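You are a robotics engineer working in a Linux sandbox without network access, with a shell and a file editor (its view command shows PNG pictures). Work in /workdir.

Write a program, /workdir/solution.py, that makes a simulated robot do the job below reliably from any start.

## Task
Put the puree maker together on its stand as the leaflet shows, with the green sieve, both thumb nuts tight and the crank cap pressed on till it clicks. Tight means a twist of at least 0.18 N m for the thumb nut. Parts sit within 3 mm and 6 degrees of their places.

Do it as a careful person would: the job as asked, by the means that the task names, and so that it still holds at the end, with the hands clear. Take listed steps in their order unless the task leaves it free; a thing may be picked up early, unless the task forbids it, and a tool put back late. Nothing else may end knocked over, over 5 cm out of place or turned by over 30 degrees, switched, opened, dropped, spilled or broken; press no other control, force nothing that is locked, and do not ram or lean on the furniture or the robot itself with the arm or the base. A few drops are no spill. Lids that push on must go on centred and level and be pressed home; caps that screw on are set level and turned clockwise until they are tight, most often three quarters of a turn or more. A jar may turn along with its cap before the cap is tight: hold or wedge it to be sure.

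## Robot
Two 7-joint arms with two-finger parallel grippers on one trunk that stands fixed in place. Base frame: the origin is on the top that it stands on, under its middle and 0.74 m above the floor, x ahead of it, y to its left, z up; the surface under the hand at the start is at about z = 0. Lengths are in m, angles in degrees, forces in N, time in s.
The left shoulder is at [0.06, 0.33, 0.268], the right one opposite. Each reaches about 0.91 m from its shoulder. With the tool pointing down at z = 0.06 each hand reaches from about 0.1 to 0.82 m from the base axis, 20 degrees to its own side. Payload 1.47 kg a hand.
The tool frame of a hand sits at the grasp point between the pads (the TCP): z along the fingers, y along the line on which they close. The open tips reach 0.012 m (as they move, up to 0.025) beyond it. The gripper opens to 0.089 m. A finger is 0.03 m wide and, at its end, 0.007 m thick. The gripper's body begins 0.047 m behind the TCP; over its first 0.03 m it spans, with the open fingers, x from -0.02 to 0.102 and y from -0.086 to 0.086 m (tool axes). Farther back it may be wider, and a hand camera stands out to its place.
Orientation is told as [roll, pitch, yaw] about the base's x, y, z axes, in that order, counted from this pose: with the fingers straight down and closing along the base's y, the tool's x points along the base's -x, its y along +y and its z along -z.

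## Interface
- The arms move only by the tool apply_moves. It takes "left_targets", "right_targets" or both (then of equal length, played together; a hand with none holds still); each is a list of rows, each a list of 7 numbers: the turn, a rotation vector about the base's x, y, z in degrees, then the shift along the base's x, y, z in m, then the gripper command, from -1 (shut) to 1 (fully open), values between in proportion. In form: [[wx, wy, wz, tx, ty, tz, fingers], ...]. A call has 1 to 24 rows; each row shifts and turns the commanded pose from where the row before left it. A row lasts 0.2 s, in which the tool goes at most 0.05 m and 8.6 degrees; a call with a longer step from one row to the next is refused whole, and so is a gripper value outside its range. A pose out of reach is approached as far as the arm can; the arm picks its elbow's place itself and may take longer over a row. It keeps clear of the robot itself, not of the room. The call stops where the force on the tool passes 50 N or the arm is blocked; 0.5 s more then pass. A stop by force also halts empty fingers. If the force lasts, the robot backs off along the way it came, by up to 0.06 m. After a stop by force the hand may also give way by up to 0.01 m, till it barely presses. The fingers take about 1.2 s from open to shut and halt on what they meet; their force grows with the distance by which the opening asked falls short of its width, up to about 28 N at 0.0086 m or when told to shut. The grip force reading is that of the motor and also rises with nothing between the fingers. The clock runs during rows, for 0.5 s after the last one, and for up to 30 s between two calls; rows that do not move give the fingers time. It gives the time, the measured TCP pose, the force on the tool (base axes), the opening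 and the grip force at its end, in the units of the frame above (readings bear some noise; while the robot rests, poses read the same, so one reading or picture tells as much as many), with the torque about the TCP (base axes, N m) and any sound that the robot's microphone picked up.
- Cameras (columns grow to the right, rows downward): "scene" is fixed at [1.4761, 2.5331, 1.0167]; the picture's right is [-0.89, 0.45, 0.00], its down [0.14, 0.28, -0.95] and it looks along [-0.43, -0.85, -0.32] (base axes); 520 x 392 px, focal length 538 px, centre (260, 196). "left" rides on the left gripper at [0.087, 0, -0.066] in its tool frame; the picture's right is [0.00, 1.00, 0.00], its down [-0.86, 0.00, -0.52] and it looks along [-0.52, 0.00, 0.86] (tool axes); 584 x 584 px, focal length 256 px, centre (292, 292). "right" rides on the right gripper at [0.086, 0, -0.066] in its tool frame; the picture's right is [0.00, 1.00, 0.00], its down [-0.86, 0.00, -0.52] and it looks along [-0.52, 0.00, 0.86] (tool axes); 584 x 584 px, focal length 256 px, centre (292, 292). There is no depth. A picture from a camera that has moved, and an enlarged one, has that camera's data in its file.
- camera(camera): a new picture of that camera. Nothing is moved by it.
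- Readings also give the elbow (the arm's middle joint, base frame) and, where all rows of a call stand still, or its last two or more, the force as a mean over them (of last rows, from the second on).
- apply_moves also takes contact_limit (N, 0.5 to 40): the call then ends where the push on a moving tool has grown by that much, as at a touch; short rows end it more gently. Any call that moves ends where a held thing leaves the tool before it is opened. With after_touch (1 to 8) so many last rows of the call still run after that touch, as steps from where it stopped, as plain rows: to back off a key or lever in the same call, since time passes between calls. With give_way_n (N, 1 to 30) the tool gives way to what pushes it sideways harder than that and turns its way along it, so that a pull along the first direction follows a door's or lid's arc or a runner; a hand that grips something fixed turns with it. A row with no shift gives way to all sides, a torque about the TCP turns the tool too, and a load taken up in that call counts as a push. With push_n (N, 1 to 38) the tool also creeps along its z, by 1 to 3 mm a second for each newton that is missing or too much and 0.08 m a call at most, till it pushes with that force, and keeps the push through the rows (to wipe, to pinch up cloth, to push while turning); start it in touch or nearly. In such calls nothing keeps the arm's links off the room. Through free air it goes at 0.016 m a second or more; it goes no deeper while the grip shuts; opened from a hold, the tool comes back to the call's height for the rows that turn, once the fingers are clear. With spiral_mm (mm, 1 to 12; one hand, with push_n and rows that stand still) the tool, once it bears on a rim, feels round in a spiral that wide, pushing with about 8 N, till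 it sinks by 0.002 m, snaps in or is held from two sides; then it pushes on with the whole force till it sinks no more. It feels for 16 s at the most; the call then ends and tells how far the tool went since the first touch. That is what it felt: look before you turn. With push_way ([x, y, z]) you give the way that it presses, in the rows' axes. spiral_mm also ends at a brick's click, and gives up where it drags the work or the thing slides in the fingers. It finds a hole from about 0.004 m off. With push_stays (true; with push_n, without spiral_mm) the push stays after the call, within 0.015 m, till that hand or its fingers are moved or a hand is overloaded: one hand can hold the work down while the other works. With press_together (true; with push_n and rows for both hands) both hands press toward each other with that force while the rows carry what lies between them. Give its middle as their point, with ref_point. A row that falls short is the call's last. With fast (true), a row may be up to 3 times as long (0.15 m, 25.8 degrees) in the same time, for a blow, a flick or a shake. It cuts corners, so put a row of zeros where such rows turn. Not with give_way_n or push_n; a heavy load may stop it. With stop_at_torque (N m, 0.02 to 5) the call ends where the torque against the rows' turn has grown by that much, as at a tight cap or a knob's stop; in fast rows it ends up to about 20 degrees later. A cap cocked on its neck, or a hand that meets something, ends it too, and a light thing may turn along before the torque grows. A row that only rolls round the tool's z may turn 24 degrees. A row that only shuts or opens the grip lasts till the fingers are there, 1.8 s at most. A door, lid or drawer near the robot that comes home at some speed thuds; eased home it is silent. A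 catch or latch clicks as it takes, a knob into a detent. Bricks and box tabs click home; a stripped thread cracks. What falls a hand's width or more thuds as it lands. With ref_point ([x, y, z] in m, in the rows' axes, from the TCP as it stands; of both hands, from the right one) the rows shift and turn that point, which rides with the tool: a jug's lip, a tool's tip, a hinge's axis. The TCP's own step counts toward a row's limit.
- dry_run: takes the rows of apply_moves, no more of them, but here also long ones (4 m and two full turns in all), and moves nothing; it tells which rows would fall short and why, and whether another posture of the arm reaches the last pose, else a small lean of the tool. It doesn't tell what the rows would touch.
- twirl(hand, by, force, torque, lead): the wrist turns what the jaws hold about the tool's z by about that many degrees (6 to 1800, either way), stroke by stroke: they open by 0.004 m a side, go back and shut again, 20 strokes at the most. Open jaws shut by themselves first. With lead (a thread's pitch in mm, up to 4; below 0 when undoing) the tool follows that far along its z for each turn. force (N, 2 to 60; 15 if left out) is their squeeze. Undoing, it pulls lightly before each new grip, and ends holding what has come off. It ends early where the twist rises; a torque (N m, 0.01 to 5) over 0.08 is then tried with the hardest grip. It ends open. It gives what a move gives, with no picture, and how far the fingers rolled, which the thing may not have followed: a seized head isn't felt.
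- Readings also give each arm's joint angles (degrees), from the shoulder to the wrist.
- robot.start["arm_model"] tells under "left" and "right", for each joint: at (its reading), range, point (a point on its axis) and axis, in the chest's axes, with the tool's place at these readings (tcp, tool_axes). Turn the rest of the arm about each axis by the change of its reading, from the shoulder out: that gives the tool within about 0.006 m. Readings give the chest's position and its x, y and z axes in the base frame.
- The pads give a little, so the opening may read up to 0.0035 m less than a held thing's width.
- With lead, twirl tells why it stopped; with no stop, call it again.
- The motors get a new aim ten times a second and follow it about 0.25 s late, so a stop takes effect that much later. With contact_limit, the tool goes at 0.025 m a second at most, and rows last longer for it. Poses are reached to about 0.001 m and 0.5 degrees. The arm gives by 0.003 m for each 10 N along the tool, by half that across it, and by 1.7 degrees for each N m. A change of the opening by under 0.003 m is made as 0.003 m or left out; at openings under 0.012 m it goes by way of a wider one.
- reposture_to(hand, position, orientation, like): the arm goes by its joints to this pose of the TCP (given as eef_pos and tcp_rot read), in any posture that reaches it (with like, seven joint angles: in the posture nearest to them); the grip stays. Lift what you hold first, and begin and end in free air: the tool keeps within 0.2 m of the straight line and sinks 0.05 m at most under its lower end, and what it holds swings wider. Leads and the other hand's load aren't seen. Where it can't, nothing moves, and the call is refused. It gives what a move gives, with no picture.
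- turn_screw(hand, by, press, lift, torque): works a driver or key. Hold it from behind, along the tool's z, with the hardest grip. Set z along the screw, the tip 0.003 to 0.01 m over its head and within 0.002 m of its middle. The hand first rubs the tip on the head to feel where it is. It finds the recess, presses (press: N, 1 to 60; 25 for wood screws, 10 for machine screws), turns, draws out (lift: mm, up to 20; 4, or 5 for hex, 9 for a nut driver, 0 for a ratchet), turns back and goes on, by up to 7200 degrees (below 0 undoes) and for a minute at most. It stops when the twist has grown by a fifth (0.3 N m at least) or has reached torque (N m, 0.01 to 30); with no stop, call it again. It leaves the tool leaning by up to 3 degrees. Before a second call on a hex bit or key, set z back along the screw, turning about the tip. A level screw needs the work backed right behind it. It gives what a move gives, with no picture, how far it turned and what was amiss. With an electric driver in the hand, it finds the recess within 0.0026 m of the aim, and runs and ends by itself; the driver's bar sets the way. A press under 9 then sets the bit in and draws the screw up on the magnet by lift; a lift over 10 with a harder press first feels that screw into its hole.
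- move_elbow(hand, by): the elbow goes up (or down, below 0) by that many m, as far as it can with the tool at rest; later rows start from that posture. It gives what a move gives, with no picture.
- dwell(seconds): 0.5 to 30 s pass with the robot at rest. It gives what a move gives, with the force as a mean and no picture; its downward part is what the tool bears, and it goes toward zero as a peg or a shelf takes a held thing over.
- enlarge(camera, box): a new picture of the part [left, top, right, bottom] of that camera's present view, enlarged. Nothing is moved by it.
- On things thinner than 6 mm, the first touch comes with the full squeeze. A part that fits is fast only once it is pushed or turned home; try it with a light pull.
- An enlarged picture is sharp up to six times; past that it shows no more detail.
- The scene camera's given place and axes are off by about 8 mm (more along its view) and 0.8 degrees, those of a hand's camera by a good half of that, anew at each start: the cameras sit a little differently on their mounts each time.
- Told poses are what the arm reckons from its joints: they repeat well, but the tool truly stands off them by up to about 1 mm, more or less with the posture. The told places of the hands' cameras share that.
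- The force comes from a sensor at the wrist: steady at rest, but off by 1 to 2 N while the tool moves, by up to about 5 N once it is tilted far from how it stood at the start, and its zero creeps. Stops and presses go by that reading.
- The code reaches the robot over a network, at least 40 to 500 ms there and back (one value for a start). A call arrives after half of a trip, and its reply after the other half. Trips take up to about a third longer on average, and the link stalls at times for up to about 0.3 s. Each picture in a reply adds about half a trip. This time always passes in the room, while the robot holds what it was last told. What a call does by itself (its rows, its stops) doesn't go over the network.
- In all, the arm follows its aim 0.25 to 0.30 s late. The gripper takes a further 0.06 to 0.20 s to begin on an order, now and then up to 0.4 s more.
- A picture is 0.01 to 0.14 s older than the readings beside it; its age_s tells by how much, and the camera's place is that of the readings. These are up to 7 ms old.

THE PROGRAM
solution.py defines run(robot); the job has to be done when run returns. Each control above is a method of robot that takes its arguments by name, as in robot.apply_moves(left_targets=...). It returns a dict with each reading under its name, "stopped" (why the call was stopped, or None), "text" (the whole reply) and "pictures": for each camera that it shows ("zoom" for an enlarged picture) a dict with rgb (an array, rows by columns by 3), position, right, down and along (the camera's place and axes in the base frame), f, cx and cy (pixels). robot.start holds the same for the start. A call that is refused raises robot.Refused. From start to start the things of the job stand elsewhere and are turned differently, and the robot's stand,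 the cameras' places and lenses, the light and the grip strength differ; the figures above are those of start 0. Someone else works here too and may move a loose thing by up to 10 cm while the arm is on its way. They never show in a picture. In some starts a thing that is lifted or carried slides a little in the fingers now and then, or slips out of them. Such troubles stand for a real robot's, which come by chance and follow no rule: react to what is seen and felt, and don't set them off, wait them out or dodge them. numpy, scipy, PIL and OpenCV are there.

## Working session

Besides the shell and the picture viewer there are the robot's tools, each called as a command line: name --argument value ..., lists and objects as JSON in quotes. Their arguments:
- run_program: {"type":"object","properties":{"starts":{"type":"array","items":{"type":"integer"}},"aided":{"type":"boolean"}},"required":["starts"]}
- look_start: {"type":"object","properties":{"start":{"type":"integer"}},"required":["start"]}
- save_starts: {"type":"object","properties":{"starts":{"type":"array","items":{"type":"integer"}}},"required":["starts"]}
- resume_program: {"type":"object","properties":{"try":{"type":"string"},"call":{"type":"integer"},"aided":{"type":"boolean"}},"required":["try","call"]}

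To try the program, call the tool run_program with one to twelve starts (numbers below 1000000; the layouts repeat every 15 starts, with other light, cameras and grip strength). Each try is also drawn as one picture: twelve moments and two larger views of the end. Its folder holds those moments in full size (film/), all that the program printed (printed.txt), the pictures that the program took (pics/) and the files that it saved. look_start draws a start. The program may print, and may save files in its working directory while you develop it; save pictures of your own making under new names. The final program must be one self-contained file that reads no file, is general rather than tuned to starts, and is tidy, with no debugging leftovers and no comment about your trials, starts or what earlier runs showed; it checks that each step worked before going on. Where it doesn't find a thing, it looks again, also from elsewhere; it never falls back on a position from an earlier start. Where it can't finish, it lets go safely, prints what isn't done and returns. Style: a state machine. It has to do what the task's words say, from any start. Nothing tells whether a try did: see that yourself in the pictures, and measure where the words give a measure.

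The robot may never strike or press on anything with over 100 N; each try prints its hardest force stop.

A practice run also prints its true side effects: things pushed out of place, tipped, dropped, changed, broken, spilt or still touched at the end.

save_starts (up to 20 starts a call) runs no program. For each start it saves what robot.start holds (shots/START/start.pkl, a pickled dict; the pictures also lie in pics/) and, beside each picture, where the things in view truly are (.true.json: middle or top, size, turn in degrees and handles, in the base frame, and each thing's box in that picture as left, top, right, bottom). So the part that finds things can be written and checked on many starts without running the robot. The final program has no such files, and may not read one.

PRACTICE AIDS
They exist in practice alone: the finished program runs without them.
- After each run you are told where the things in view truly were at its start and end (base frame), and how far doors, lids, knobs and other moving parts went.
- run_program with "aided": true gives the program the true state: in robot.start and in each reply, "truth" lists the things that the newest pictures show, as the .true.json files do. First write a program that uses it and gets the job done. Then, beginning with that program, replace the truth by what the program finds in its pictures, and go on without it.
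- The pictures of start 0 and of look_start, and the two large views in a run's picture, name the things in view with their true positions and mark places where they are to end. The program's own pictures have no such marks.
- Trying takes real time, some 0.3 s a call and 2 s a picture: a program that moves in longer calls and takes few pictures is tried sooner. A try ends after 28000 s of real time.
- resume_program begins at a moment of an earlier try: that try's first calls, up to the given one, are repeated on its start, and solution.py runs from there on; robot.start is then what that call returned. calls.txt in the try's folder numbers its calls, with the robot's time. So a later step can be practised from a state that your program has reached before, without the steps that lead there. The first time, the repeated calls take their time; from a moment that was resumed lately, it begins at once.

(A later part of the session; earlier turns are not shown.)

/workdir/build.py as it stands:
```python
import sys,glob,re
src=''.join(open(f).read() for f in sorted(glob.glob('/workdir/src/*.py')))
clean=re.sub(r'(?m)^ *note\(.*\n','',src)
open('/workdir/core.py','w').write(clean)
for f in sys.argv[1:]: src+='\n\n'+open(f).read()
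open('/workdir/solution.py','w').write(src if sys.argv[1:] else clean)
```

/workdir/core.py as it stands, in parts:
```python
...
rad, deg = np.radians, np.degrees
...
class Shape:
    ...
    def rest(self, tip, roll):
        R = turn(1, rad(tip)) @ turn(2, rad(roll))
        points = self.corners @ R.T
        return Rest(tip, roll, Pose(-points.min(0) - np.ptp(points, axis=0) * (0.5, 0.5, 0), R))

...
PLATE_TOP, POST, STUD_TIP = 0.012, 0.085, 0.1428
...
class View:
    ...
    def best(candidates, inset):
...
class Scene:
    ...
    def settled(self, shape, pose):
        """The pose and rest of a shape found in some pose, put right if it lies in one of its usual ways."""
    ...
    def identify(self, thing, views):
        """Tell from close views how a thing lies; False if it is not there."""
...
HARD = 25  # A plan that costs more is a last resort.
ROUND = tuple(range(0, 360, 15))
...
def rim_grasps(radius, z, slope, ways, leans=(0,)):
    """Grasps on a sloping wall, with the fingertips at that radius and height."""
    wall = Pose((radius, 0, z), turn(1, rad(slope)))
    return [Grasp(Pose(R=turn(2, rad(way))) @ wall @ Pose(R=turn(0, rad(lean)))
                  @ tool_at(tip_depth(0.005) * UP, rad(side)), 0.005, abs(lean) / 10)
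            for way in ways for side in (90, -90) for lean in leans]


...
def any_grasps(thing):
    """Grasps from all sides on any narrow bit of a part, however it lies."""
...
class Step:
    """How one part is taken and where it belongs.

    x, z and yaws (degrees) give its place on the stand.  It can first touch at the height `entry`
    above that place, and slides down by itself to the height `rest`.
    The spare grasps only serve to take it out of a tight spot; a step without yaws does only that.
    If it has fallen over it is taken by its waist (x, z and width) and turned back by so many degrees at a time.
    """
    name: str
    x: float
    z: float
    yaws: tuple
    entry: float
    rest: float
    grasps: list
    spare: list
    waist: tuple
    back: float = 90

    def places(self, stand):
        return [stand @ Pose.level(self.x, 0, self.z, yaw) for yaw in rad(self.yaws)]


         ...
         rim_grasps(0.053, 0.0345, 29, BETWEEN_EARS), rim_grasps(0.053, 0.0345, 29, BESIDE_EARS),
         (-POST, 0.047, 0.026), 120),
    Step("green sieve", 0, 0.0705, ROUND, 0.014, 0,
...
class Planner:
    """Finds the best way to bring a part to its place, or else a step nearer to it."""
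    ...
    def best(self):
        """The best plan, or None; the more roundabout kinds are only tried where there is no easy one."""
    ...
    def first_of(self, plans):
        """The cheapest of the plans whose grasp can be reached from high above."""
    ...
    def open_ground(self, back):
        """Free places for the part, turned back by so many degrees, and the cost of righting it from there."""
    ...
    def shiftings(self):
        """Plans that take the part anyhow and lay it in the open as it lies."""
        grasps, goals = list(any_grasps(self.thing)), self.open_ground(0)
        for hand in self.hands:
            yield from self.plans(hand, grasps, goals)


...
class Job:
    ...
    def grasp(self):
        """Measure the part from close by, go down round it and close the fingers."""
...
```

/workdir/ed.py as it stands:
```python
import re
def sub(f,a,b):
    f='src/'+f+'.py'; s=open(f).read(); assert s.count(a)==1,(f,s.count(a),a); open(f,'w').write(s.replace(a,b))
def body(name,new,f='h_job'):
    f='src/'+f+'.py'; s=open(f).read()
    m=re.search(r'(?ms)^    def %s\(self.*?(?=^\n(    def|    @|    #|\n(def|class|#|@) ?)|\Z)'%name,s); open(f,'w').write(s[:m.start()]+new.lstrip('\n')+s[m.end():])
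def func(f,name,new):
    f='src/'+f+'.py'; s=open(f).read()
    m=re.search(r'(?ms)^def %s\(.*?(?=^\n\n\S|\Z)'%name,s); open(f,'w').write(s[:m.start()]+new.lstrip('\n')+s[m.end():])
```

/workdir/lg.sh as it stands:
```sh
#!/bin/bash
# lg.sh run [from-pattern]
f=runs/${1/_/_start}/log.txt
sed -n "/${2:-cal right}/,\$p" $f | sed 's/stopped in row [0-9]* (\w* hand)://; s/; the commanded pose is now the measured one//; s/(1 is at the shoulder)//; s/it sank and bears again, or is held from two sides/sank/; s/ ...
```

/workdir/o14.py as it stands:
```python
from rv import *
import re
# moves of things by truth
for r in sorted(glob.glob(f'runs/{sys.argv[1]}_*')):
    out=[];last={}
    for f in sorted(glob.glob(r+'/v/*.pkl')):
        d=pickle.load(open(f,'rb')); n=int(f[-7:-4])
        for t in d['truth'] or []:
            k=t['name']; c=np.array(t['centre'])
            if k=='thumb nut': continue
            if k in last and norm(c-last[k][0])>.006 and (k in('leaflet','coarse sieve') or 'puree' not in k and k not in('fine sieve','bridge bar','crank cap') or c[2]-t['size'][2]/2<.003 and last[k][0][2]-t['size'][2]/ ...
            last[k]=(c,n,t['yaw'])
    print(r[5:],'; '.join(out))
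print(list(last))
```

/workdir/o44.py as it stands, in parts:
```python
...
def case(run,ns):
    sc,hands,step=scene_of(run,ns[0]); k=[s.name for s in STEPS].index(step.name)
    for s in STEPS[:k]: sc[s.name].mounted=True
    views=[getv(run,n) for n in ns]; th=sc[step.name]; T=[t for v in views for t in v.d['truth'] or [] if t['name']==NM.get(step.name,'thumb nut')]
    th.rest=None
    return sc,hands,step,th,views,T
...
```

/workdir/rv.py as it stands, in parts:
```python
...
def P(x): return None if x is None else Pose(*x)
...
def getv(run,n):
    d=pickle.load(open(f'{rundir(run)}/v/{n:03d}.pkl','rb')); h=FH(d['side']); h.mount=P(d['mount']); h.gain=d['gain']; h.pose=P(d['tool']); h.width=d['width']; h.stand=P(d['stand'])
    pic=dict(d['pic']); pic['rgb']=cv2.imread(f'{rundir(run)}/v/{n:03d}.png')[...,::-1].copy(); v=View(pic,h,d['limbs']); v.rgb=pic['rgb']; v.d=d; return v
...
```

```bash
cd /workdir && python3 - <<'E'
from ed import *
sub('g_plan','''    If it has fallen over it is taken by its waist (x, z and width) and turned back by so many degrees at a time.
''','''    If it has fallen over it is taken by its waist (x, z and width) and turned back by so many degrees at a time;
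    where there is no room for that, it is first moved, maybe by one of the grasps on its foot.
''')
sub('g_plan','''    back: float = 90
''','''    back: float = 90
    foot: list = ()
''')
sub('g_plan','''         (-POST, 0.047, 0.026), 120),''','''         (-POST, 0.047, 0.026), 120, rim_grasps(0.0385, 0.012, 180, ROUND)),''')
sub('g_plan','''        grasps, goals = list(any_grasps(self.thing)), self.open_ground(0)
''','''        grasps = [*any_grasps(self.thing), *(replace(grasp, rough=True) for grasp in self.step.foot)]
        goals = self.open_ground(0)
''')
E
python3 build.py; export OMP_NUM_THREADS=1; cat o58.py; cat > o64.py <<'E'
from o44 import *
for run,ns in (('034_178',(39,40,41)),('034_188',(43,44,45)),('032_154',(48,49,50))):
    sc,hands,step,th,views,T=case(run,ns); th.pose=P(getv(run,ns[0]).d['things'][step.name][0])
    ok=sc.identify(th,views); t=time.process_time()
    pl=Planner(step,sc,hands); p=pl.best()
    if p is None or p.cost>HARD: p=pl.first_of(pl.shiftings()) or p
    print(run,th.rest.tip,p and (p.hand.side,round(p.cost,1),p.grasp.width,round(deg(p.goal.tilt)),p.goal.p,deg(p.pick).round()),round(time.process_time()-t))
    if p and p.goal.tilt>2:
        th.pose,th.rest=sc.settled(th.shape,p.goal); p=Planner(step,sc,hands).best()
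        print('  then',th.rest.tip,p and (p.hand.side,round(p.cost,1),p.grasp.width,round(deg(p.goal.tilt)),p.goal.p,deg(p.pick).round()))
E
python3 o64.py
```

```text
from o44 import *
np.set_printoptions(precision=3)
A={**pickle.load(open('tmp/id0.pkl','rb')),**pickle.load(open('tmp/id1.pkl','rb'))}
def get(run,ns):
    sc,hands,step,th,views,T=case(run,ns); th.pose,th.rest=sc.settled(th.shape,Pose(*A[run,ns])); return sc,hands,step,th
def desc(pl,th): return pl and f"{pl.hand.side} cost {pl.cost:.1f} lean {180-deg((th.pose@pl.grasp.tool).tilt):.0f}>{180-deg((pl.goal@pl.grasp.tool).tilt):.0f} goal {pl.goal.p} tilt {deg(pl.goal.tilt):.0f} w {pl.grasp.width:.3f}"
if __name__=='__main__':
  for run,ns in sorted(A):
    sc,hands,step,th=get(run,ns); t0=time.time(); pl=Planner(step,sc,hands).best()
    print(run,ns[0],th.name,'askew'*th.askew,round(th.rest.tip),round(th.rest.roll),'|',desc(pl,th),f'{time.time()-t0:.0f}s',flush=True)
034_178 174.2499097159002 ('right', np.float64(7.0), 0.005, 174, array([0.34  , 0.315 , 0.0562]), array([63., 38., -9., 90.,  0., 54., 75.])) 2
  then 174.2499097159002 ('right', np.float64(6.5), 0.005, 174, array([0.34  , 0.315 , 0.0562]), array([ 65.,  45.,   2.,  81.,   1.,  49., -75.]))
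034_188 180 ('left', np.float64(12.9), 0.005, 180, array([0.32, 0.34, 0.05]), array([-33.,  -8.,  -4., 157.,  -1.,  31.,  55.])) 2
  then 180 ('left', np.float64(1.3), 0.026, 60, array([0.3447, 0.3647, 0.0779]), array([ 65.,  54., -45., 105.,   9.,  91., 145.]))
032_154 180 ('right', np.float64(12.9), 0.026, 60, array([ 0.6   , -0.395 ,  0.0779]), array([ -45.,   57.,   54.,  117.,   10.,   57., -125.])) 3
```

```bash
cd /workdir && python3 - <<'E'
from ed import *
sub('g_plan','    foot: list = ()\n','    foot: list = field(default_factory=list)\n')
E
cat t_skip.py; python3 build.py t_dev.py t_skip.py; sed -n 116,124p runs/034_start188/calls.txt; sed -n 188,196p runs/034_start178/calls.txt
```

```text
NM={'green sieve':'fine sieve','first thumb nut':'thumb nut','second thumb nut':'thumb nut','bowl':'puree bowl','hopper':'puree hopper','paddle':'puree paddle','crank':'puree crank'}
_TR={}
_lk=Hand.look
def _lk2(h,*a,**k):
    v=_lk(h,*a,**k); j=_JOB[0]
    for t in j.robot.truth or []: _TR[t['name']]=t
    if _watch[0] and j.todo:
        T=[t for t in j.robot.truth or [] if t['name']==NM.get(j.step.name,j.step.name)]; _watch[0]-=1
        if T: _watch[0]=0; note('  TRUTH',[(h.stand.inverse()(t['centre']),t['tilt']) for t in T])
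    return v
Hand.look=_lk2; _watch=[0]
_ex=Job.examine
def _ex2(j):
    _watch[0]=3; return _ex(j)
Job.examine=_ex2
def early_steps(scene,hands):
    j=_JOB[0]; first=None
    for s in STEPS[:4]:
        t=_TR.get(NM[s.name])
        if t and t['tilt']<3 and norm(np.array(t['centre'][:2])-scene.stand.pose.p[:2])<.01:
            scene[s.name].pose=s.places(scene.stand.pose)[0]; scene[s.name].mounted=True; j.todo.pop(0)
        else: first=s; break
    _next=Job.next_step
    def _n2(j):
        if j.step.name==first.name and j.step.yaws: return None
        return _next(j)
    Job.next_step=_n2
    return []
_run=run
def run(robot):
    st=robot.start
    for s in SIDES: st.setdefault('pictures',{})[s]=robot.camera(camera=s)['pictures'][s]
    _run(robot)
116 215.7 s apply_moves
117 217.2 s apply_moves
118 217.4 s dry_run
119 219.0 s apply_moves
120 219.2 s camera
121 224.8 s reposture_to
122 225.1 s enlarge
123 230.2 s reposture_to
124 230.4 s enlarge
188 390.1 s camera
189 393.9 s reposture_to
190 394.1 s enlarge
191 399.8 s reposture_to
192 400.1 s enlarge
193 403.2 s reposture_to
194 403.4 s enlarge
195 425.6 s camera
196 430.1 s reposture_to
```

resume_program --try "034_start188" --call 121 --aided true

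```text
start 188: the program ran to its end; ended at 560 s after 162 calls; force stops 0; side effects: none; picture: runs/035_start188/film.png
truly, at the start (base frame, m): puree bowl middle [0.024, 0.21, 0.026], turned -93.0 degrees; puree hopper middle [0.258, 0.25, 0.025], turned 89.0 degrees; fine sieve middle [0.124, 0.48, 0.009], turned 11.0 degrees; puree paddle middle [0.241, -0.046, 0.044], turned -66.0 degrees; bridge bar middle [0.056, -0.205, 0.008], turned 5.0 degrees; puree crank middle [0.241, -0.193, 0.02], turned -92.0 degrees; thumb nut middle [0.147, -0.101, 0.009], turned -28.0 degrees; thumb nut middle [0.362, 0.055, 0.009], turned -121.0 degrees; crank cap middle [0.329, -0.189, 0.01], turned 99.0 degrees; stoneware crock middle [0.55, -0.345, 0.043], turned -90.0 degrees; coarse sieve middle [0.27, 0.515, 0.009], turned -90.0 degrees
truly, at the end (base frame, m): puree bowl middle [0.181, 0.104, 0.038], turned -111.0 degrees; puree hopper middle [0.18, 0.104, 0.093], turned 90.0 degrees; fine sieve middle [0.124, 0.48, 0.009], turned 11.0 degrees; puree paddle middle [0.241, -0.046, 0.044], turned -66.0 degrees; bridge bar middle [0.056, -0.205, 0.008], turned 5.0 degrees; puree crank middle [0.241, -0.193, 0.02], turned -92.0 degrees; thumb nut middle [0.147, -0.101, 0.009], turned -28.0 degrees; thumb nut middle [0.372, 0.045, 0.009], turned -117.0 degrees; crank cap middle [0.329, -0.189, 0.01], turned 99.0 degrees
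Not done: hopper, green sieve, paddle, bridge bar, first thumb nut, second thumb nut, crank, crank cap.
```

```bash
cd /workdir && ./lg.sh 035_188 "missing" 200 | head -50; python3 build.py t_dev.py
```

```text
299s c42 v14 missing () early ()
317s c48 v15 HOPPER left cost 1.9  0 [-38 28 -1 108 4 73 95] [-26 -2 -18 137 -15 71 70] ()
321s c52 v16   hover [4.0 -1.1] -13.5 0.09
321s c52 v16   shun pick
336s c60 v17 HOPPER right cost 3.0  0 [49 27 -10 113 45 51 145] [59 13 -5 120 32 62 140] ()
340s c64 v18   hover [5.9 2.0] -14.3 0.07
343s c67 v19   search 0 [0.36 0.12 0.0500]
358s c73 v20   TRUTH (([-0.02 0.18 0.0250], 180))
366s c77 v22   askew 1.9 0.85 [0.36 0.12 0.01] 179.8
366s c77 v22   EXAMINE 3  180 0 [0.36 0.12 0.0500] 0.00
384s c79 v22 HOPPER left cost 12.7 FALLEN 180.0 180.0 lean 0.00 0.0050 [0.32 0.34 0.0500] [-28 4 -3 144 0 33 -120] [0 -14 0 163 0 31 -75]
393s c84 v22   TURN 0.0107
415s c98 v23   search 0 [0.32 0.34 0.00]
418s c100 v24   TRUTH (([-0.24 0.14 0.0250], 180))
426s c104 v26   askew 2.0 0.86 [0.32 0.34 0.01] 179.7
426s c104 v26   EXAMINE 3  180 0 [0.32 0.34 0.0500] 0.00
448s c107 v26 HOPPER left cost 1.3 FALLEN 180.0 60.0 lean 60.0 0.0260 [0.34 0.36 0.08] [65 54 -45 104 9 91 145] [41 21 -18 112 -15 105 -20]
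457s c112 v26   TURN 0.0248
482s c126 v27   reposture left 0 0.30 [38.0 28.0 -12.0 69.0 -20.0 139.0 -29.0] [83.0 -25.0 -52.0 108.0 -20.0 88.0 -145.0]
486s c128 v28   search 1 [0.36 0.37 -0.0000]
494s c130 v29   TRUTH (([-0.27 0.18 0.0250], 0))
502s c134 v31   askew 2.1 0.80 [0.36 0.37 0.04] 0.06
502s c134 v31   EXAMINE 3  0 0 [0.36 0.37 0.00] -128.1
523s c137 v32 HOPPER left cost 0.66  0 [-11 17 8 126 8 65 -75] [-39 -13 6 149 -22 65 -125] ()
527s c141 v33   hover [0.09 0.91] -0.19 0.80
533s c144 v34   down [0.03 0.06] -0.24 0.75
536s c147 v35   held 0.0041 0.81 [0.58 -0.65 -0.32] [0.17 0.15 0.34] 4
542s c149 v35   carried True 0.0300 [14 -10 -11 -10 0 20 -4]
542s c150 v36   held 0.0041 0.75 [0.06 0.20 -0.04] [-0.18 -0.01 0.08] 4
549s c152 v36   touch [-0.94 0.58 1.1] [-0.10 0.50 -0.60]
549s c153 v37   held 0.0041 0.88 [0.15 -0.44 -0.59] [0.62 0.26 0.12] 4
552s c156 v38   check [0.06 0.05 0.70] [-0.06 0.21 0.07] 0.79
560s c160 v38 end
```

run_program --starts '[179,190,191,192,193,194,195,196,197,198,199,200]' --aided true

```text
start 179: the program ran to its end; ended at 889 s after 380 calls; force stops 0; side effects: none; picture: runs/036_start179/film.png
truly, at the start (base frame, m): puree bowl middle [0.375, 0.413, 0.026], turned -156.0 degrees; puree hopper middle [0.551, 0.262, 0.025], turned -132.0 degrees; fine sieve middle [0.46, 0.523, 0.009], turned -10.0 degrees; puree paddle middle [0.181, -0.155, 0.044], turned -133.0 degrees; bridge bar middle [0.117, -0.024, 0.008], turned 43.0 degrees; puree crank middle [0.325, 0.041, 0.02], turned -63.0 degrees; thumb nut middle [0.264, 0.306, 0.009], turned 9.0 degrees; thumb nut middle [0.397, 0.134, 0.009], turned 10.0 degrees; crank cap middle [0.157, 0.164, 0.01], turned -20.0 degrees; leaflet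 middle [0.555, -0.033, 0.133], turned -129.0 degrees
truly, at the end (base frame, m): puree bowl middle [0.309, 0.195, 0.038], turned 161.0 degrees; puree hopper middle [0.308, 0.195, 0.093], turned 45.0 degrees; fine sieve middle [0.308, 0.194, 0.08], turned -70.0 degrees; puree paddle middle [0.305, 0.195, 0.118], turned -135.0 degrees; bridge bar middle [0.307, 0.194, 0.126], turned 45.0 degrees; puree crank middle [0.282, 0.201, 0.156], turned 165.0 degrees; thumb nut middle [0.247, 0.134, 0.134], turned 32.0 degrees; crank cap middle [0.308, 0.194, 0.16], turned -35.0 degrees
The puree maker is assembled.

start 190: the program ran to its end; ended at 940 s after 384 calls; force stops 0; side effects: none; picture: runs/036_start190/film.png
truly, at the start (base frame, m): puree bowl middle [0.281, 0.401, 0.026], turned 26.0 degrees; puree hopper middle [0.517, 0.293, 0.025], turned -24.0 degrees; fine sieve middle [0.603, 0.534, 0.009], turned 86.0 degrees; puree paddle middle [0.177, 0.114, 0.045], turned -31.0 degrees; bridge bar middle [0.167, -0.182, 0.008], turned -13.0 degrees; puree crank middle [0.384, 0.035, 0.02], turned 77.0 degrees; thumb nut middle [0.347, 0.101, 0.009], turned 102.0 degrees; thumb nut middle [0.087, -0.066, 0.009], turned 85.0 degrees; crank cap middle [0.232, -0.035, 0.01], turned 179.0 degrees; leaflet middle [0.607, -0.016, 0.133], turned -130.0 degrees; coarse sieve middle [0.661, 0.421, 0.009], turned -135.0 degrees
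truly, at the end (base frame, m): puree bowl middle [0.308, 0.195, 0.038], turned -19.0 degrees; puree hopper middle [0.308, 0.195, 0.093], turned 45.0 degrees; fine sieve middle [0.308, 0.195, 0.08], turned 42.0 degrees; puree paddle middle [0.309, 0.193, 0.118], turned -15.0 degrees; bridge bar middle [0.308, 0.195, 0.126], turned 45.0 degrees; puree crank middle [0.282, 0.202, 0.156], turned 165.0 degrees; thumb nut middle [0.247, 0.134, 0.134], turned 92.0 degrees; thumb nut middle [0.368, 0.255, 0.134], turned 92.0 degrees; crank cap middle [0.308, 0.195, 0.16], turned -152.0 degrees
The puree maker is assembled.

start 191: the program ran to its end; ended at 873 s after 365 calls; force stops 0; side effects: none; picture: runs/036_start191/film.png
truly, at the start (base frame, m): puree bowl middle [0.434, 0.118, 0.026], turned -146.0 degrees; puree hopper middle [0.545, 0.264, 0.025], turned -131.0 degrees; fine sieve middle [0.345, 0.397, 0.009], turned 51.0 degrees; puree paddle middle [0.331, 0.02, 0.044], turned 34.0 degrees; bridge bar middle [0.024, 0.139, 0.008], turned -22.0 degrees; puree crank middle [0.138, 0.062, 0.02], turned -151.0 degrees; thumb nut middle [0.199, -0.157, 0.009], turned 94.0 degrees; thumb nut middle [0.189, 0.287, 0.009], turned -158.0 degrees; crank cap middle [0.115, -0.083, 0.01], turned -94.0 degrees; leaflet middle [0.609, 0.007, 0.133], turned -127.0 degrees
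truly, at the end (base frame, m): puree bowl middle [0.306, 0.195, 0.038], turned -135.0 degrees; puree hopper middle [0.307, 0.195, 0.093], turned 45.0 degrees; fine sieve middle [0.307, 0.194, 0.08], turned 7.0 degrees; puree paddle middle [0.308, 0.192, 0.118], turned -14.0 degrees; bridge bar middle [0.307, 0.194, 0.126], turned 45.0 degrees; puree crank middle [0.282, 0.201, 0.156], turned 166.0 degrees; thumb nut middle [0.247, 0.134, 0.134], turned 92.0 degrees; thumb nut middle [0.368, 0.255, 0.134], turned -106.0 degrees; crank cap middle [0.307, 0.194, 0.16], turned -109.0 degrees
The first thumb nut slipped out of the fingers.
The puree maker is assembled.

start 192: the program ran to its end; ended at 774 s after 344 calls; force stops 0; side effects: none; picture: runs/036_start192/film.png
truly, at the start (base frame, m): puree bowl middle [0.171, -0.224, 0.026], turned -139.0 degrees; puree hopper middle [0.277, -0.023, 0.025], turned 75.0 degrees; fine sieve middle [0.091, -0.11, 0.009], turned -56.0 degrees; puree paddle middle [0.488, -0.23, 0.044], turned 4.0 degrees; bridge bar middle [0.382, -0.445, 0.008], turned 128.0 degrees; puree crank middle [0.597, -0.309, 0.02], turned 166.0 degrees; thumb nut middle [0.415, -0.159, 0.009], turned -42.0 degrees; thumb nut middle [0.311, -0.312, 0.009], turned 122.0 degrees; crank cap middle [0.697, -0.269, 0.01], turned 32.0 degrees; leaflet middle [0.569, 0.013, 0.133], turned -44.0 degrees
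truly, at the end (base frame, m): puree bowl middle [0.301, -0.186, 0.038], turned -111.0 degrees; puree hopper middle [0.301, -0.187, 0.093], turned 135.0 degrees; fine sieve middle [0.3, -0.188, 0.08], turned -116.0 degrees; puree paddle middle [0.303, -0.188, 0.118], turned 76.0 degrees; bridge bar middle [0.3, -0.188, 0.126], turned 135.0 degrees; puree crank middle [0.293, -0.214, 0.156], turned -104.0 degrees; thumb nut middle [0.24, -0.127, 0.134], turned -70.0 degrees; thumb nut middle [0.361, -0.248, 0.134], turned 170.0 degrees; crank cap middle [0.3, -0.188, 0.16], turned 60.0 degrees
The puree maker is assembled.

start 193: the program ran to its end; ended at 781 s after 296 calls; force stops 0; side effects: none; picture: runs/036_start193/film.png
truly, at the start (base frame, m): puree bowl middle [0.093, 0.167, 0.026], turned 174.0 degrees; puree hopper middle [0.353, 0.301, 0.025], turned -87.0 degrees; fine sieve middle [0.213, 0.404, 0.009], turned 91.0 degrees; puree paddle middle [0.312, -0.139, 0.044], turned 149.0 degrees; bridge bar middle [0.179, -0.118, 0.008], turned 80.0 degrees; puree crank middle [0.396, 0.124, 0.02], turned -33.0 degrees; thumb nut middle [0.077, -0.087, 0.009], turned -70.0 degrees; thumb nut middle [0.46, -0.139, 0.009], turned -78.0 degrees; crank cap middle [0.394, -0.303, 0.01], turned 91.0 degrees; leaflet middle [0.572, 0.185, 0.133], turned -89.0 degrees; coarse sieve middle [0.32, 0.515, 0.009], turned -90.0 degrees
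truly, at the end (base frame, m): puree bowl middle [0.23, 0.105, 0.038], turned -141.0 degrees; puree hopper middle [0.23, 0.104, 0.093], turned -90.0 degrees; fine sieve middle [0.229, 0.105, 0.08], turned 76.0 degrees; puree paddle middle [0.229, 0.107, 0.118], turned 151.0 degrees; bridge bar middle [0.229, 0.105, 0.126], turned 90.0 degrees; puree crank middle [0.206, 0.091, 0.156], turned -149.0 degrees; thumb nut middle [0.23, 0.02, 0.134], turned -131.0 degrees; thumb nut middle [0.23, 0.19, 0.134], turned -55.0 degrees; crank cap middle [0.229, 0.105, 0.16], turned 151.0 degrees
The puree maker is assembled.

start 194: the program ran to its end; ended at 912 s after 391 calls; force stops 0; side effects: none; picture: runs/036_start194/film.png
truly, at the start (base frame, m): puree bowl middle [0.375, 0.413, 0.026], turned -156.0 degrees; puree hopper middle [0.551, 0.262, 0.025], turned -132.0 degrees; fine sieve middle [0.46, 0.523, 0.009], turned -10.0 degrees; puree paddle middle [0.181, -0.155, 0.044], turned -133.0 degrees; bridge bar middle [0.117, -0.024, 0.008], turned 43.0 degrees; puree crank middle [0.325, 0.041, 0.02], turned -63.0 degrees; thumb nut middle [0.264, 0.306, 0.009], turned 9.0 degrees; thumb nut middle [0.397, 0.134, 0.009], turned 10.0 degrees; crank cap middle [0.157, 0.164, 0.01], turned -20.0 degrees; leaflet middle [0.555, -0.033, 0.133], turned -129.0 degrees
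truly, at the end (base frame, m): puree bowl middle [0.307, 0.195, 0.038], turned 158.0 degrees; puree hopper middle [0.307, 0.195, 0.093], turned 45.0 degrees; fine sieve middle [0.308, 0.195, 0.08], turned -70.0 degrees; puree paddle middle [0.305, 0.196, 0.118], turned -135.0 degrees; bridge bar middle [0.308, 0.195, 0.126], turned 45.0 degrees; puree crank middle [0.282, 0.202, 0.156], turned 164.0 degrees; thumb nut middle [0.247, 0.134, 0.134], turned -12.0 degrees; thumb nut middle [0.368, 0.255, 0.134], turned -56.0 degrees; crank cap middle [0.308, 0.195, 0.16], turned -33.0 degrees
The puree maker is assembled.

start 195: the program ran to its end; ended at 890 s after 398 calls; force stops 0; side effects: none; picture: runs/036_start195/film.png
truly, at the start (base frame, m): puree bowl middle [0.314, 0.38, 0.026], turned -173.0 degrees; puree hopper middle [0.495, 0.289, 0.025], turned -141.0 degrees; fine sieve middle [0.417, 0.519, 0.009], turned -38.0 degrees; puree paddle middle [0.209, 0.256, 0.044], turned 144.0 degrees; bridge bar middle [0.276, -0.131, 0.008], turned -47.0 degrees; puree crank middle [0.057, 0.093, 0.02], turned 144.0 degrees; thumb nut middle [0.299, 0.061, 0.009], turned -39.0 degrees; thumb nut middle [0.175, 0.153, 0.009], turned -40.0 degrees; crank cap middle [0.135, 0.118, 0.01], turned 51.0 degrees; leaflet middle [0.555, -0.036, 0.133], turned -141.0 degrees
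truly, at the end (base frame, m): puree bowl middle [0.307, 0.194, 0.038], turned 142.0 degrees; puree hopper middle [0.307, 0.194, 0.093], turned -135.0 degrees; fine sieve middle [0.307, 0.194, 0.08], turned -97.0 degrees; puree paddle middle [0.309, 0.196, 0.118], turned 106.0 degrees; bridge bar middle [0.307, 0.195, 0.126], turned 45.0 degrees; puree crank middle [0.281, 0.201, 0.156], turned 166.0 degrees; thumb nut middle [0.368, 0.255, 0.134], turned -37.0 degrees; thumb nut middle [0.247, 0.134, 0.134], turned -103.0 degrees; crank cap middle [0.307, 0.195, 0.16], turned 33.0 degrees
The puree maker is assembled.

start 196: the program ran to its end; ended at 846 s after 335 calls; force stops 0; side effects: none; picture: runs/036_start196/film.png
truly, at the start (base frame, m): puree bowl middle [0.104, -0.128, 0.026], turned 87.0 degrees; puree hopper middle [0.287, -0.029, 0.025], turned -115.0 degrees; fine sieve middle [0.223, -0.292, 0.009], turned 65.0 degrees; puree paddle middle [0.456, -0.222, 0.044], turned -158.0 degrees; bridge bar middle [0.459, -0.451, 0.008], turned -79.0 degrees; puree crank middle [0.539, -0.302, 0.02], turned -128.0 degrees; thumb nut middle [0.633, -0.351, 0.009], turned 162.0 degrees; thumb nut middle [0.445, -0.075, 0.009], turned -76.0 degrees; crank cap middle [0.395, -0.135, 0.01], turned 54.0 degrees; leaflet middle [0.503, 0.08, 0.133], turned -45.0 degrees
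truly, at the end (base frame, m): puree bowl middle [0.302, -0.188, 0.038], turned 43.0 degrees; puree hopper middle [0.301, -0.188, 0.093], turned -45.0 degrees; fine sieve middle [0.301, -0.188, 0.08], turned 71.0 degrees; puree paddle middle [0.299, -0.186, 0.118], turned -163.0 degrees; bridge bar middle [0.3, -0.188, 0.126], turned -45.0 degrees; puree crank middle [0.295, -0.214, 0.156], turned -104.0 degrees; thumb nut middle [0.361, -0.247, 0.134], turned 163.0 degrees; thumb nut middle [0.24, -0.127, 0.134], turned -146.0 degrees; crank cap middle [0.301, -0.188, 0.16], turned 61.0 degrees
The puree maker is assembled.

start 197: the program ran to its end; ended at 1063 s after 379 calls; force stops 0; side effects: none; picture: runs/036_start197/film.png
truly, at the start (base frame, m): puree bowl middle [0.336, 0.438, 0.026], turned -8.0 degrees; puree hopper middle [0.526, 0.31, 0.025], turned -124.0 degrees; fine sieve middle [0.473, 0.505, 0.009], turned -8.0 degrees; puree paddle middle [0.266, 0.02, 0.044], turned 32.0 degrees; bridge bar middle [0.093, 0.021, 0.008], turned -44.0 degrees; puree crank middle [0.159, 0.17, 0.02], turned -155.0 degrees; thumb nut middle [0.282, -0.165, 0.009], turned 80.0 degrees; thumb nut middle [0.353, 0.049, 0.009], turned 89.0 degrees; crank cap middle [0.398, 0.098, 0.01], turned 150.0 degrees; leaflet middle [0.628, 0.006, 0.133], turned -139.0 degrees
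truly, at the end (base frame, m): puree bowl middle [0.308, 0.194, 0.038], turned -54.0 degrees; puree hopper middle [0.308, 0.194, 0.093], turned 45.0 degrees; fine sieve middle [0.308, 0.195, 0.08], turned -69.0 degrees; puree paddle middle [0.308, 0.193, 0.118], turned -15.0 degrees; bridge bar middle [0.308, 0.194, 0.126], turned 45.0 degrees; puree crank middle [0.282, 0.202, 0.156], turned 164.0 degrees; thumb nut middle [0.247, 0.134, 0.134], turned 66.0 degrees; thumb nut middle [0.368, 0.255, 0.134], turned 97.0 degrees; crank cap middle [0.307, 0.195, 0.16], turned 165.0 degrees
The green sieve slipped out of the fingers.
The bridge bar slipped out of the fingers.
The puree maker is assembled.

start 198: the program ran to its end; ended at 918 s after 373 calls; force stops 0; side effects: none; picture: runs/036_start198/film.png
truly, at the start (base frame, m): puree bowl middle [0.196, 0.412, 0.026], turned -168.0 degrees; puree hopper middle [0.374, 0.412, 0.025], turned -89.0 degrees; fine sieve middle [0.08, 0.591, 0.009], turned -35.0 degrees; puree paddle middle [0.401, 0.241, 0.044], turned -13.0 degrees; bridge bar middle [0.052, 0.168, 0.008], turned 38.0 degrees; puree crank middle [0.277, -0.106, 0.02], turned 47.0 degrees; thumb nut middle [0.364, 0.164, 0.009], turned -13.0 degrees; thumb nut middle [0.274, 0.066, 0.009], turned 15.0 degrees; crank cap middle [0.136, 0.028, 0.01], turned -124.0 degrees; coarse sieve middle [0.32, 0.615, 0.009], turned -90.0 degrees; leaflet middle [0.589, 0.151, 0.133], turned -94.0 degrees
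truly, at the end (base frame, m): puree bowl middle [0.23, 0.206, 0.038], turned 146.0 degrees; puree hopper middle [0.231, 0.205, 0.093], turned -90.0 degrees; fine sieve middle [0.23, 0.205, 0.08], turned -110.0 degrees; puree paddle middle [0.232, 0.204, 0.118], turned 31.0 degrees; bridge bar middle [0.23, 0.204, 0.126], turned 90.0 degrees; puree crank middle [0.207, 0.191, 0.156], turned -149.0 degrees; thumb nut middle [0.23, 0.29, 0.134], turned -51.0 degrees; thumb nut middle [0.23, 0.12, 0.134], turned -26.0 degrees; crank cap middle [0.23, 0.205, 0.16], turned -124.0 degrees
The puree maker is assembled.

start 199: the program ran to its end; ended at 856 s after 330 calls; force stops 0; side effects: none; picture: runs/036_start199/film.png
truly, at the start (base frame, m): puree bowl middle [0.36, -0.065, 0.026], turned -165.0 degrees; puree hopper middle [0.238, 0.072, 0.025], turned -44.0 degrees; fine sieve middle [0.099, -0.165, 0.009], turned -111.0 degrees; puree paddle middle [0.435, -0.308, 0.044], turned 172.0 degrees; bridge bar middle [0.303, -0.456, 0.008], turned 157.0 degrees; puree crank middle [0.478, -0.434, 0.02], turned -26.0 degrees; thumb nut middle [0.177, -0.297, 0.009], turned -109.0 degrees; thumb nut middle [0.541, -0.199, 0.009], turned -16.0 degrees; crank cap middle [0.586, -0.225, 0.01], turned 162.0 degrees; leaflet middle [0.547, 0.043, 0.133], turned -49.0 degrees
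truly, at the end (base frame, m): puree bowl middle [0.3, -0.188, 0.038], turned 179.0 degrees; puree hopper middle [0.3, -0.187, 0.093], turned -45.0 degrees; fine sieve middle [0.301, -0.187, 0.08], turned -80.0 degrees; puree paddle middle [0.3, -0.186, 0.118], turned -164.0 degrees; bridge bar middle [0.301, -0.188, 0.126], turned 135.0 degrees; puree crank middle [0.295, -0.213, 0.156], turned -103.0 degrees; thumb nut middle [0.361, -0.248, 0.134], turned -131.0 degrees; thumb nut middle [0.24, -0.127, 0.134], turned -10.0 degrees; crank cap middle [0.301, -0.187, 0.16], turned 176.0 degrees
The puree maker is assembled.

start 200: the program ran to its end; ended at 833 s after 371 calls; force stops 0; side effects: none; picture: runs/036_start200/film.png
truly, at the start (base frame, m): puree bowl middle [0.439, 0.361, 0.026], turned -140.0 degrees; puree hopper middle [0.543, 0.266, 0.025], turned -133.0 degrees; fine sieve middle [0.511, 0.506, 0.009], turned -92.0 degrees; puree paddle middle [0.244, 0.033, 0.044], turned -21.0 degrees; bridge bar middle [0.171, -0.088, 0.008], turned 142.0 degrees; puree crank middle [0.097, 0.141, 0.02], turned 90.0 degrees; thumb nut middle [0.314, 0.32, 0.009], turned 1.0 degrees; thumb nut middle [0.428, 0.184, 0.009], turned 124.0 degrees; crank cap middle [0.331, 0.095, 0.01], turned -166.0 degrees; leaflet middle [0.556, 0.007, 0.133], turned -135.0 degrees; coarse sieve middle [0.661, 0.421, 0.009], turned -135.0 degrees
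truly, at the end (base frame, m): puree bowl middle [0.308, 0.194, 0.038], turned 114.0 degrees; puree hopper middle [0.308, 0.194, 0.093], turned 45.0 degrees; fine sieve middle [0.308, 0.194, 0.08], turned -137.0 degrees; puree paddle middle [0.309, 0.191, 0.118], turned -14.0 degrees; bridge bar middle [0.308, 0.194, 0.126], turned -135.0 degrees; puree crank middle [0.283, 0.2, 0.156], turned 165.0 degrees; thumb nut middle [0.247, 0.134, 0.134], turned -49.0 degrees; thumb nut middle [0.368, 0.255, 0.134], turned 82.0 degrees; crank cap middle [0.308, 0.194, 0.16], turned -165.0 degrees
The puree maker is assembled.
```

```bash
cd /workdir && cp -r src tmp/src_v12 && ls && wc -l src/*.py && python3 o14.py 036 | tail -40
```

```text
b2.sh
build.py
c1.py
c2.py
core.py
dev.py
dims.py
dl.py
dl.sh
ed.py
g1.py
g2.py
g3.py
g4.py
kin.py
kin2.py
lg.sh
lib0.py
log.txt
mont.py
o1.py
o10.py
o11.py
o12.py
o13.py
o14.py
o15.py
o16.py
o17.py
o18.py
o19.py
o2.py
o20.py
o21.py
o22.py
o23.py
o24.py
o25.py
o26.py
o27.py
o28.py
o29.py
o3.py
o30.py
o31.py
o32.py
o33.py
o34.py
o35.py
o36.py
o37.py
o38.py
o39.py
o4.py
o40.py
o41.py
o42.py
o43.py
o44.py
o45.py
o46.py
o47.py
o48.py
o49.py
o5.py
o50.py
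o51.py
o52.py
o53.py
o54.py
o55.py
o56.py
o57.py
o58.py
o59.py
o6.py
o60.py
o61.py
o62.py
o63.py
o64.py
o7.py
o8.py
o9.py
off.py
pics
runs
rv.py
shots
show_truth.py
sm.py
solution.py
src
start0
t_caught.py
t_dev.py
t_drop.py
t_drop2.py
t_drop3.py
t_drop4.py
t_hop.py
t_miss.py
t_nut.py
t_probe.py
t_skip.py
t_slip.py
t_survey.py
t_track.py
t_twist.py
tmp
v1.py
v2.py
  105 src/a_base.py
   92 src/b_kin.py
  234 src/c_shape.py
  232 src/d_view.py
  261 src/e_scene.py
  140 src/f_hand.py
  379 src/g_plan.py
  519 src/h_job.py
 1962 total
036_start179 
036_start190 
036_start191 
036_start192 
036_start193 
036_start194 paddle v43-44 [-54. -54.] -5
036_start195 
036_start196 
036_start197 
036_start198 
036_start199 bowl v23-24 [ 63. -51.] -1
036_start200 
['puree bowl', 'puree hopper', 'fine sieve', 'puree paddle', 'bridge bar', 'puree crank', 'crank cap', 'stoneware crock', 'leaflet', 'coarse sieve']
```

```bash
cd /workdir && cat build.py
```

```text
import sys,glob,re
src=''.join(open(f).read() for f in sorted(glob.glob('/workdir/src/*.py')))
clean=re.sub(r'(?m)^ *note\(.*\n','',src)
open('/workdir/core.py','w').write(clean)
for f in sys.argv[1:]: src+='\n\n'+open(f).read()
open('/workdir/solution.py','w').write(src if sys.argv[1:] else clean)
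```

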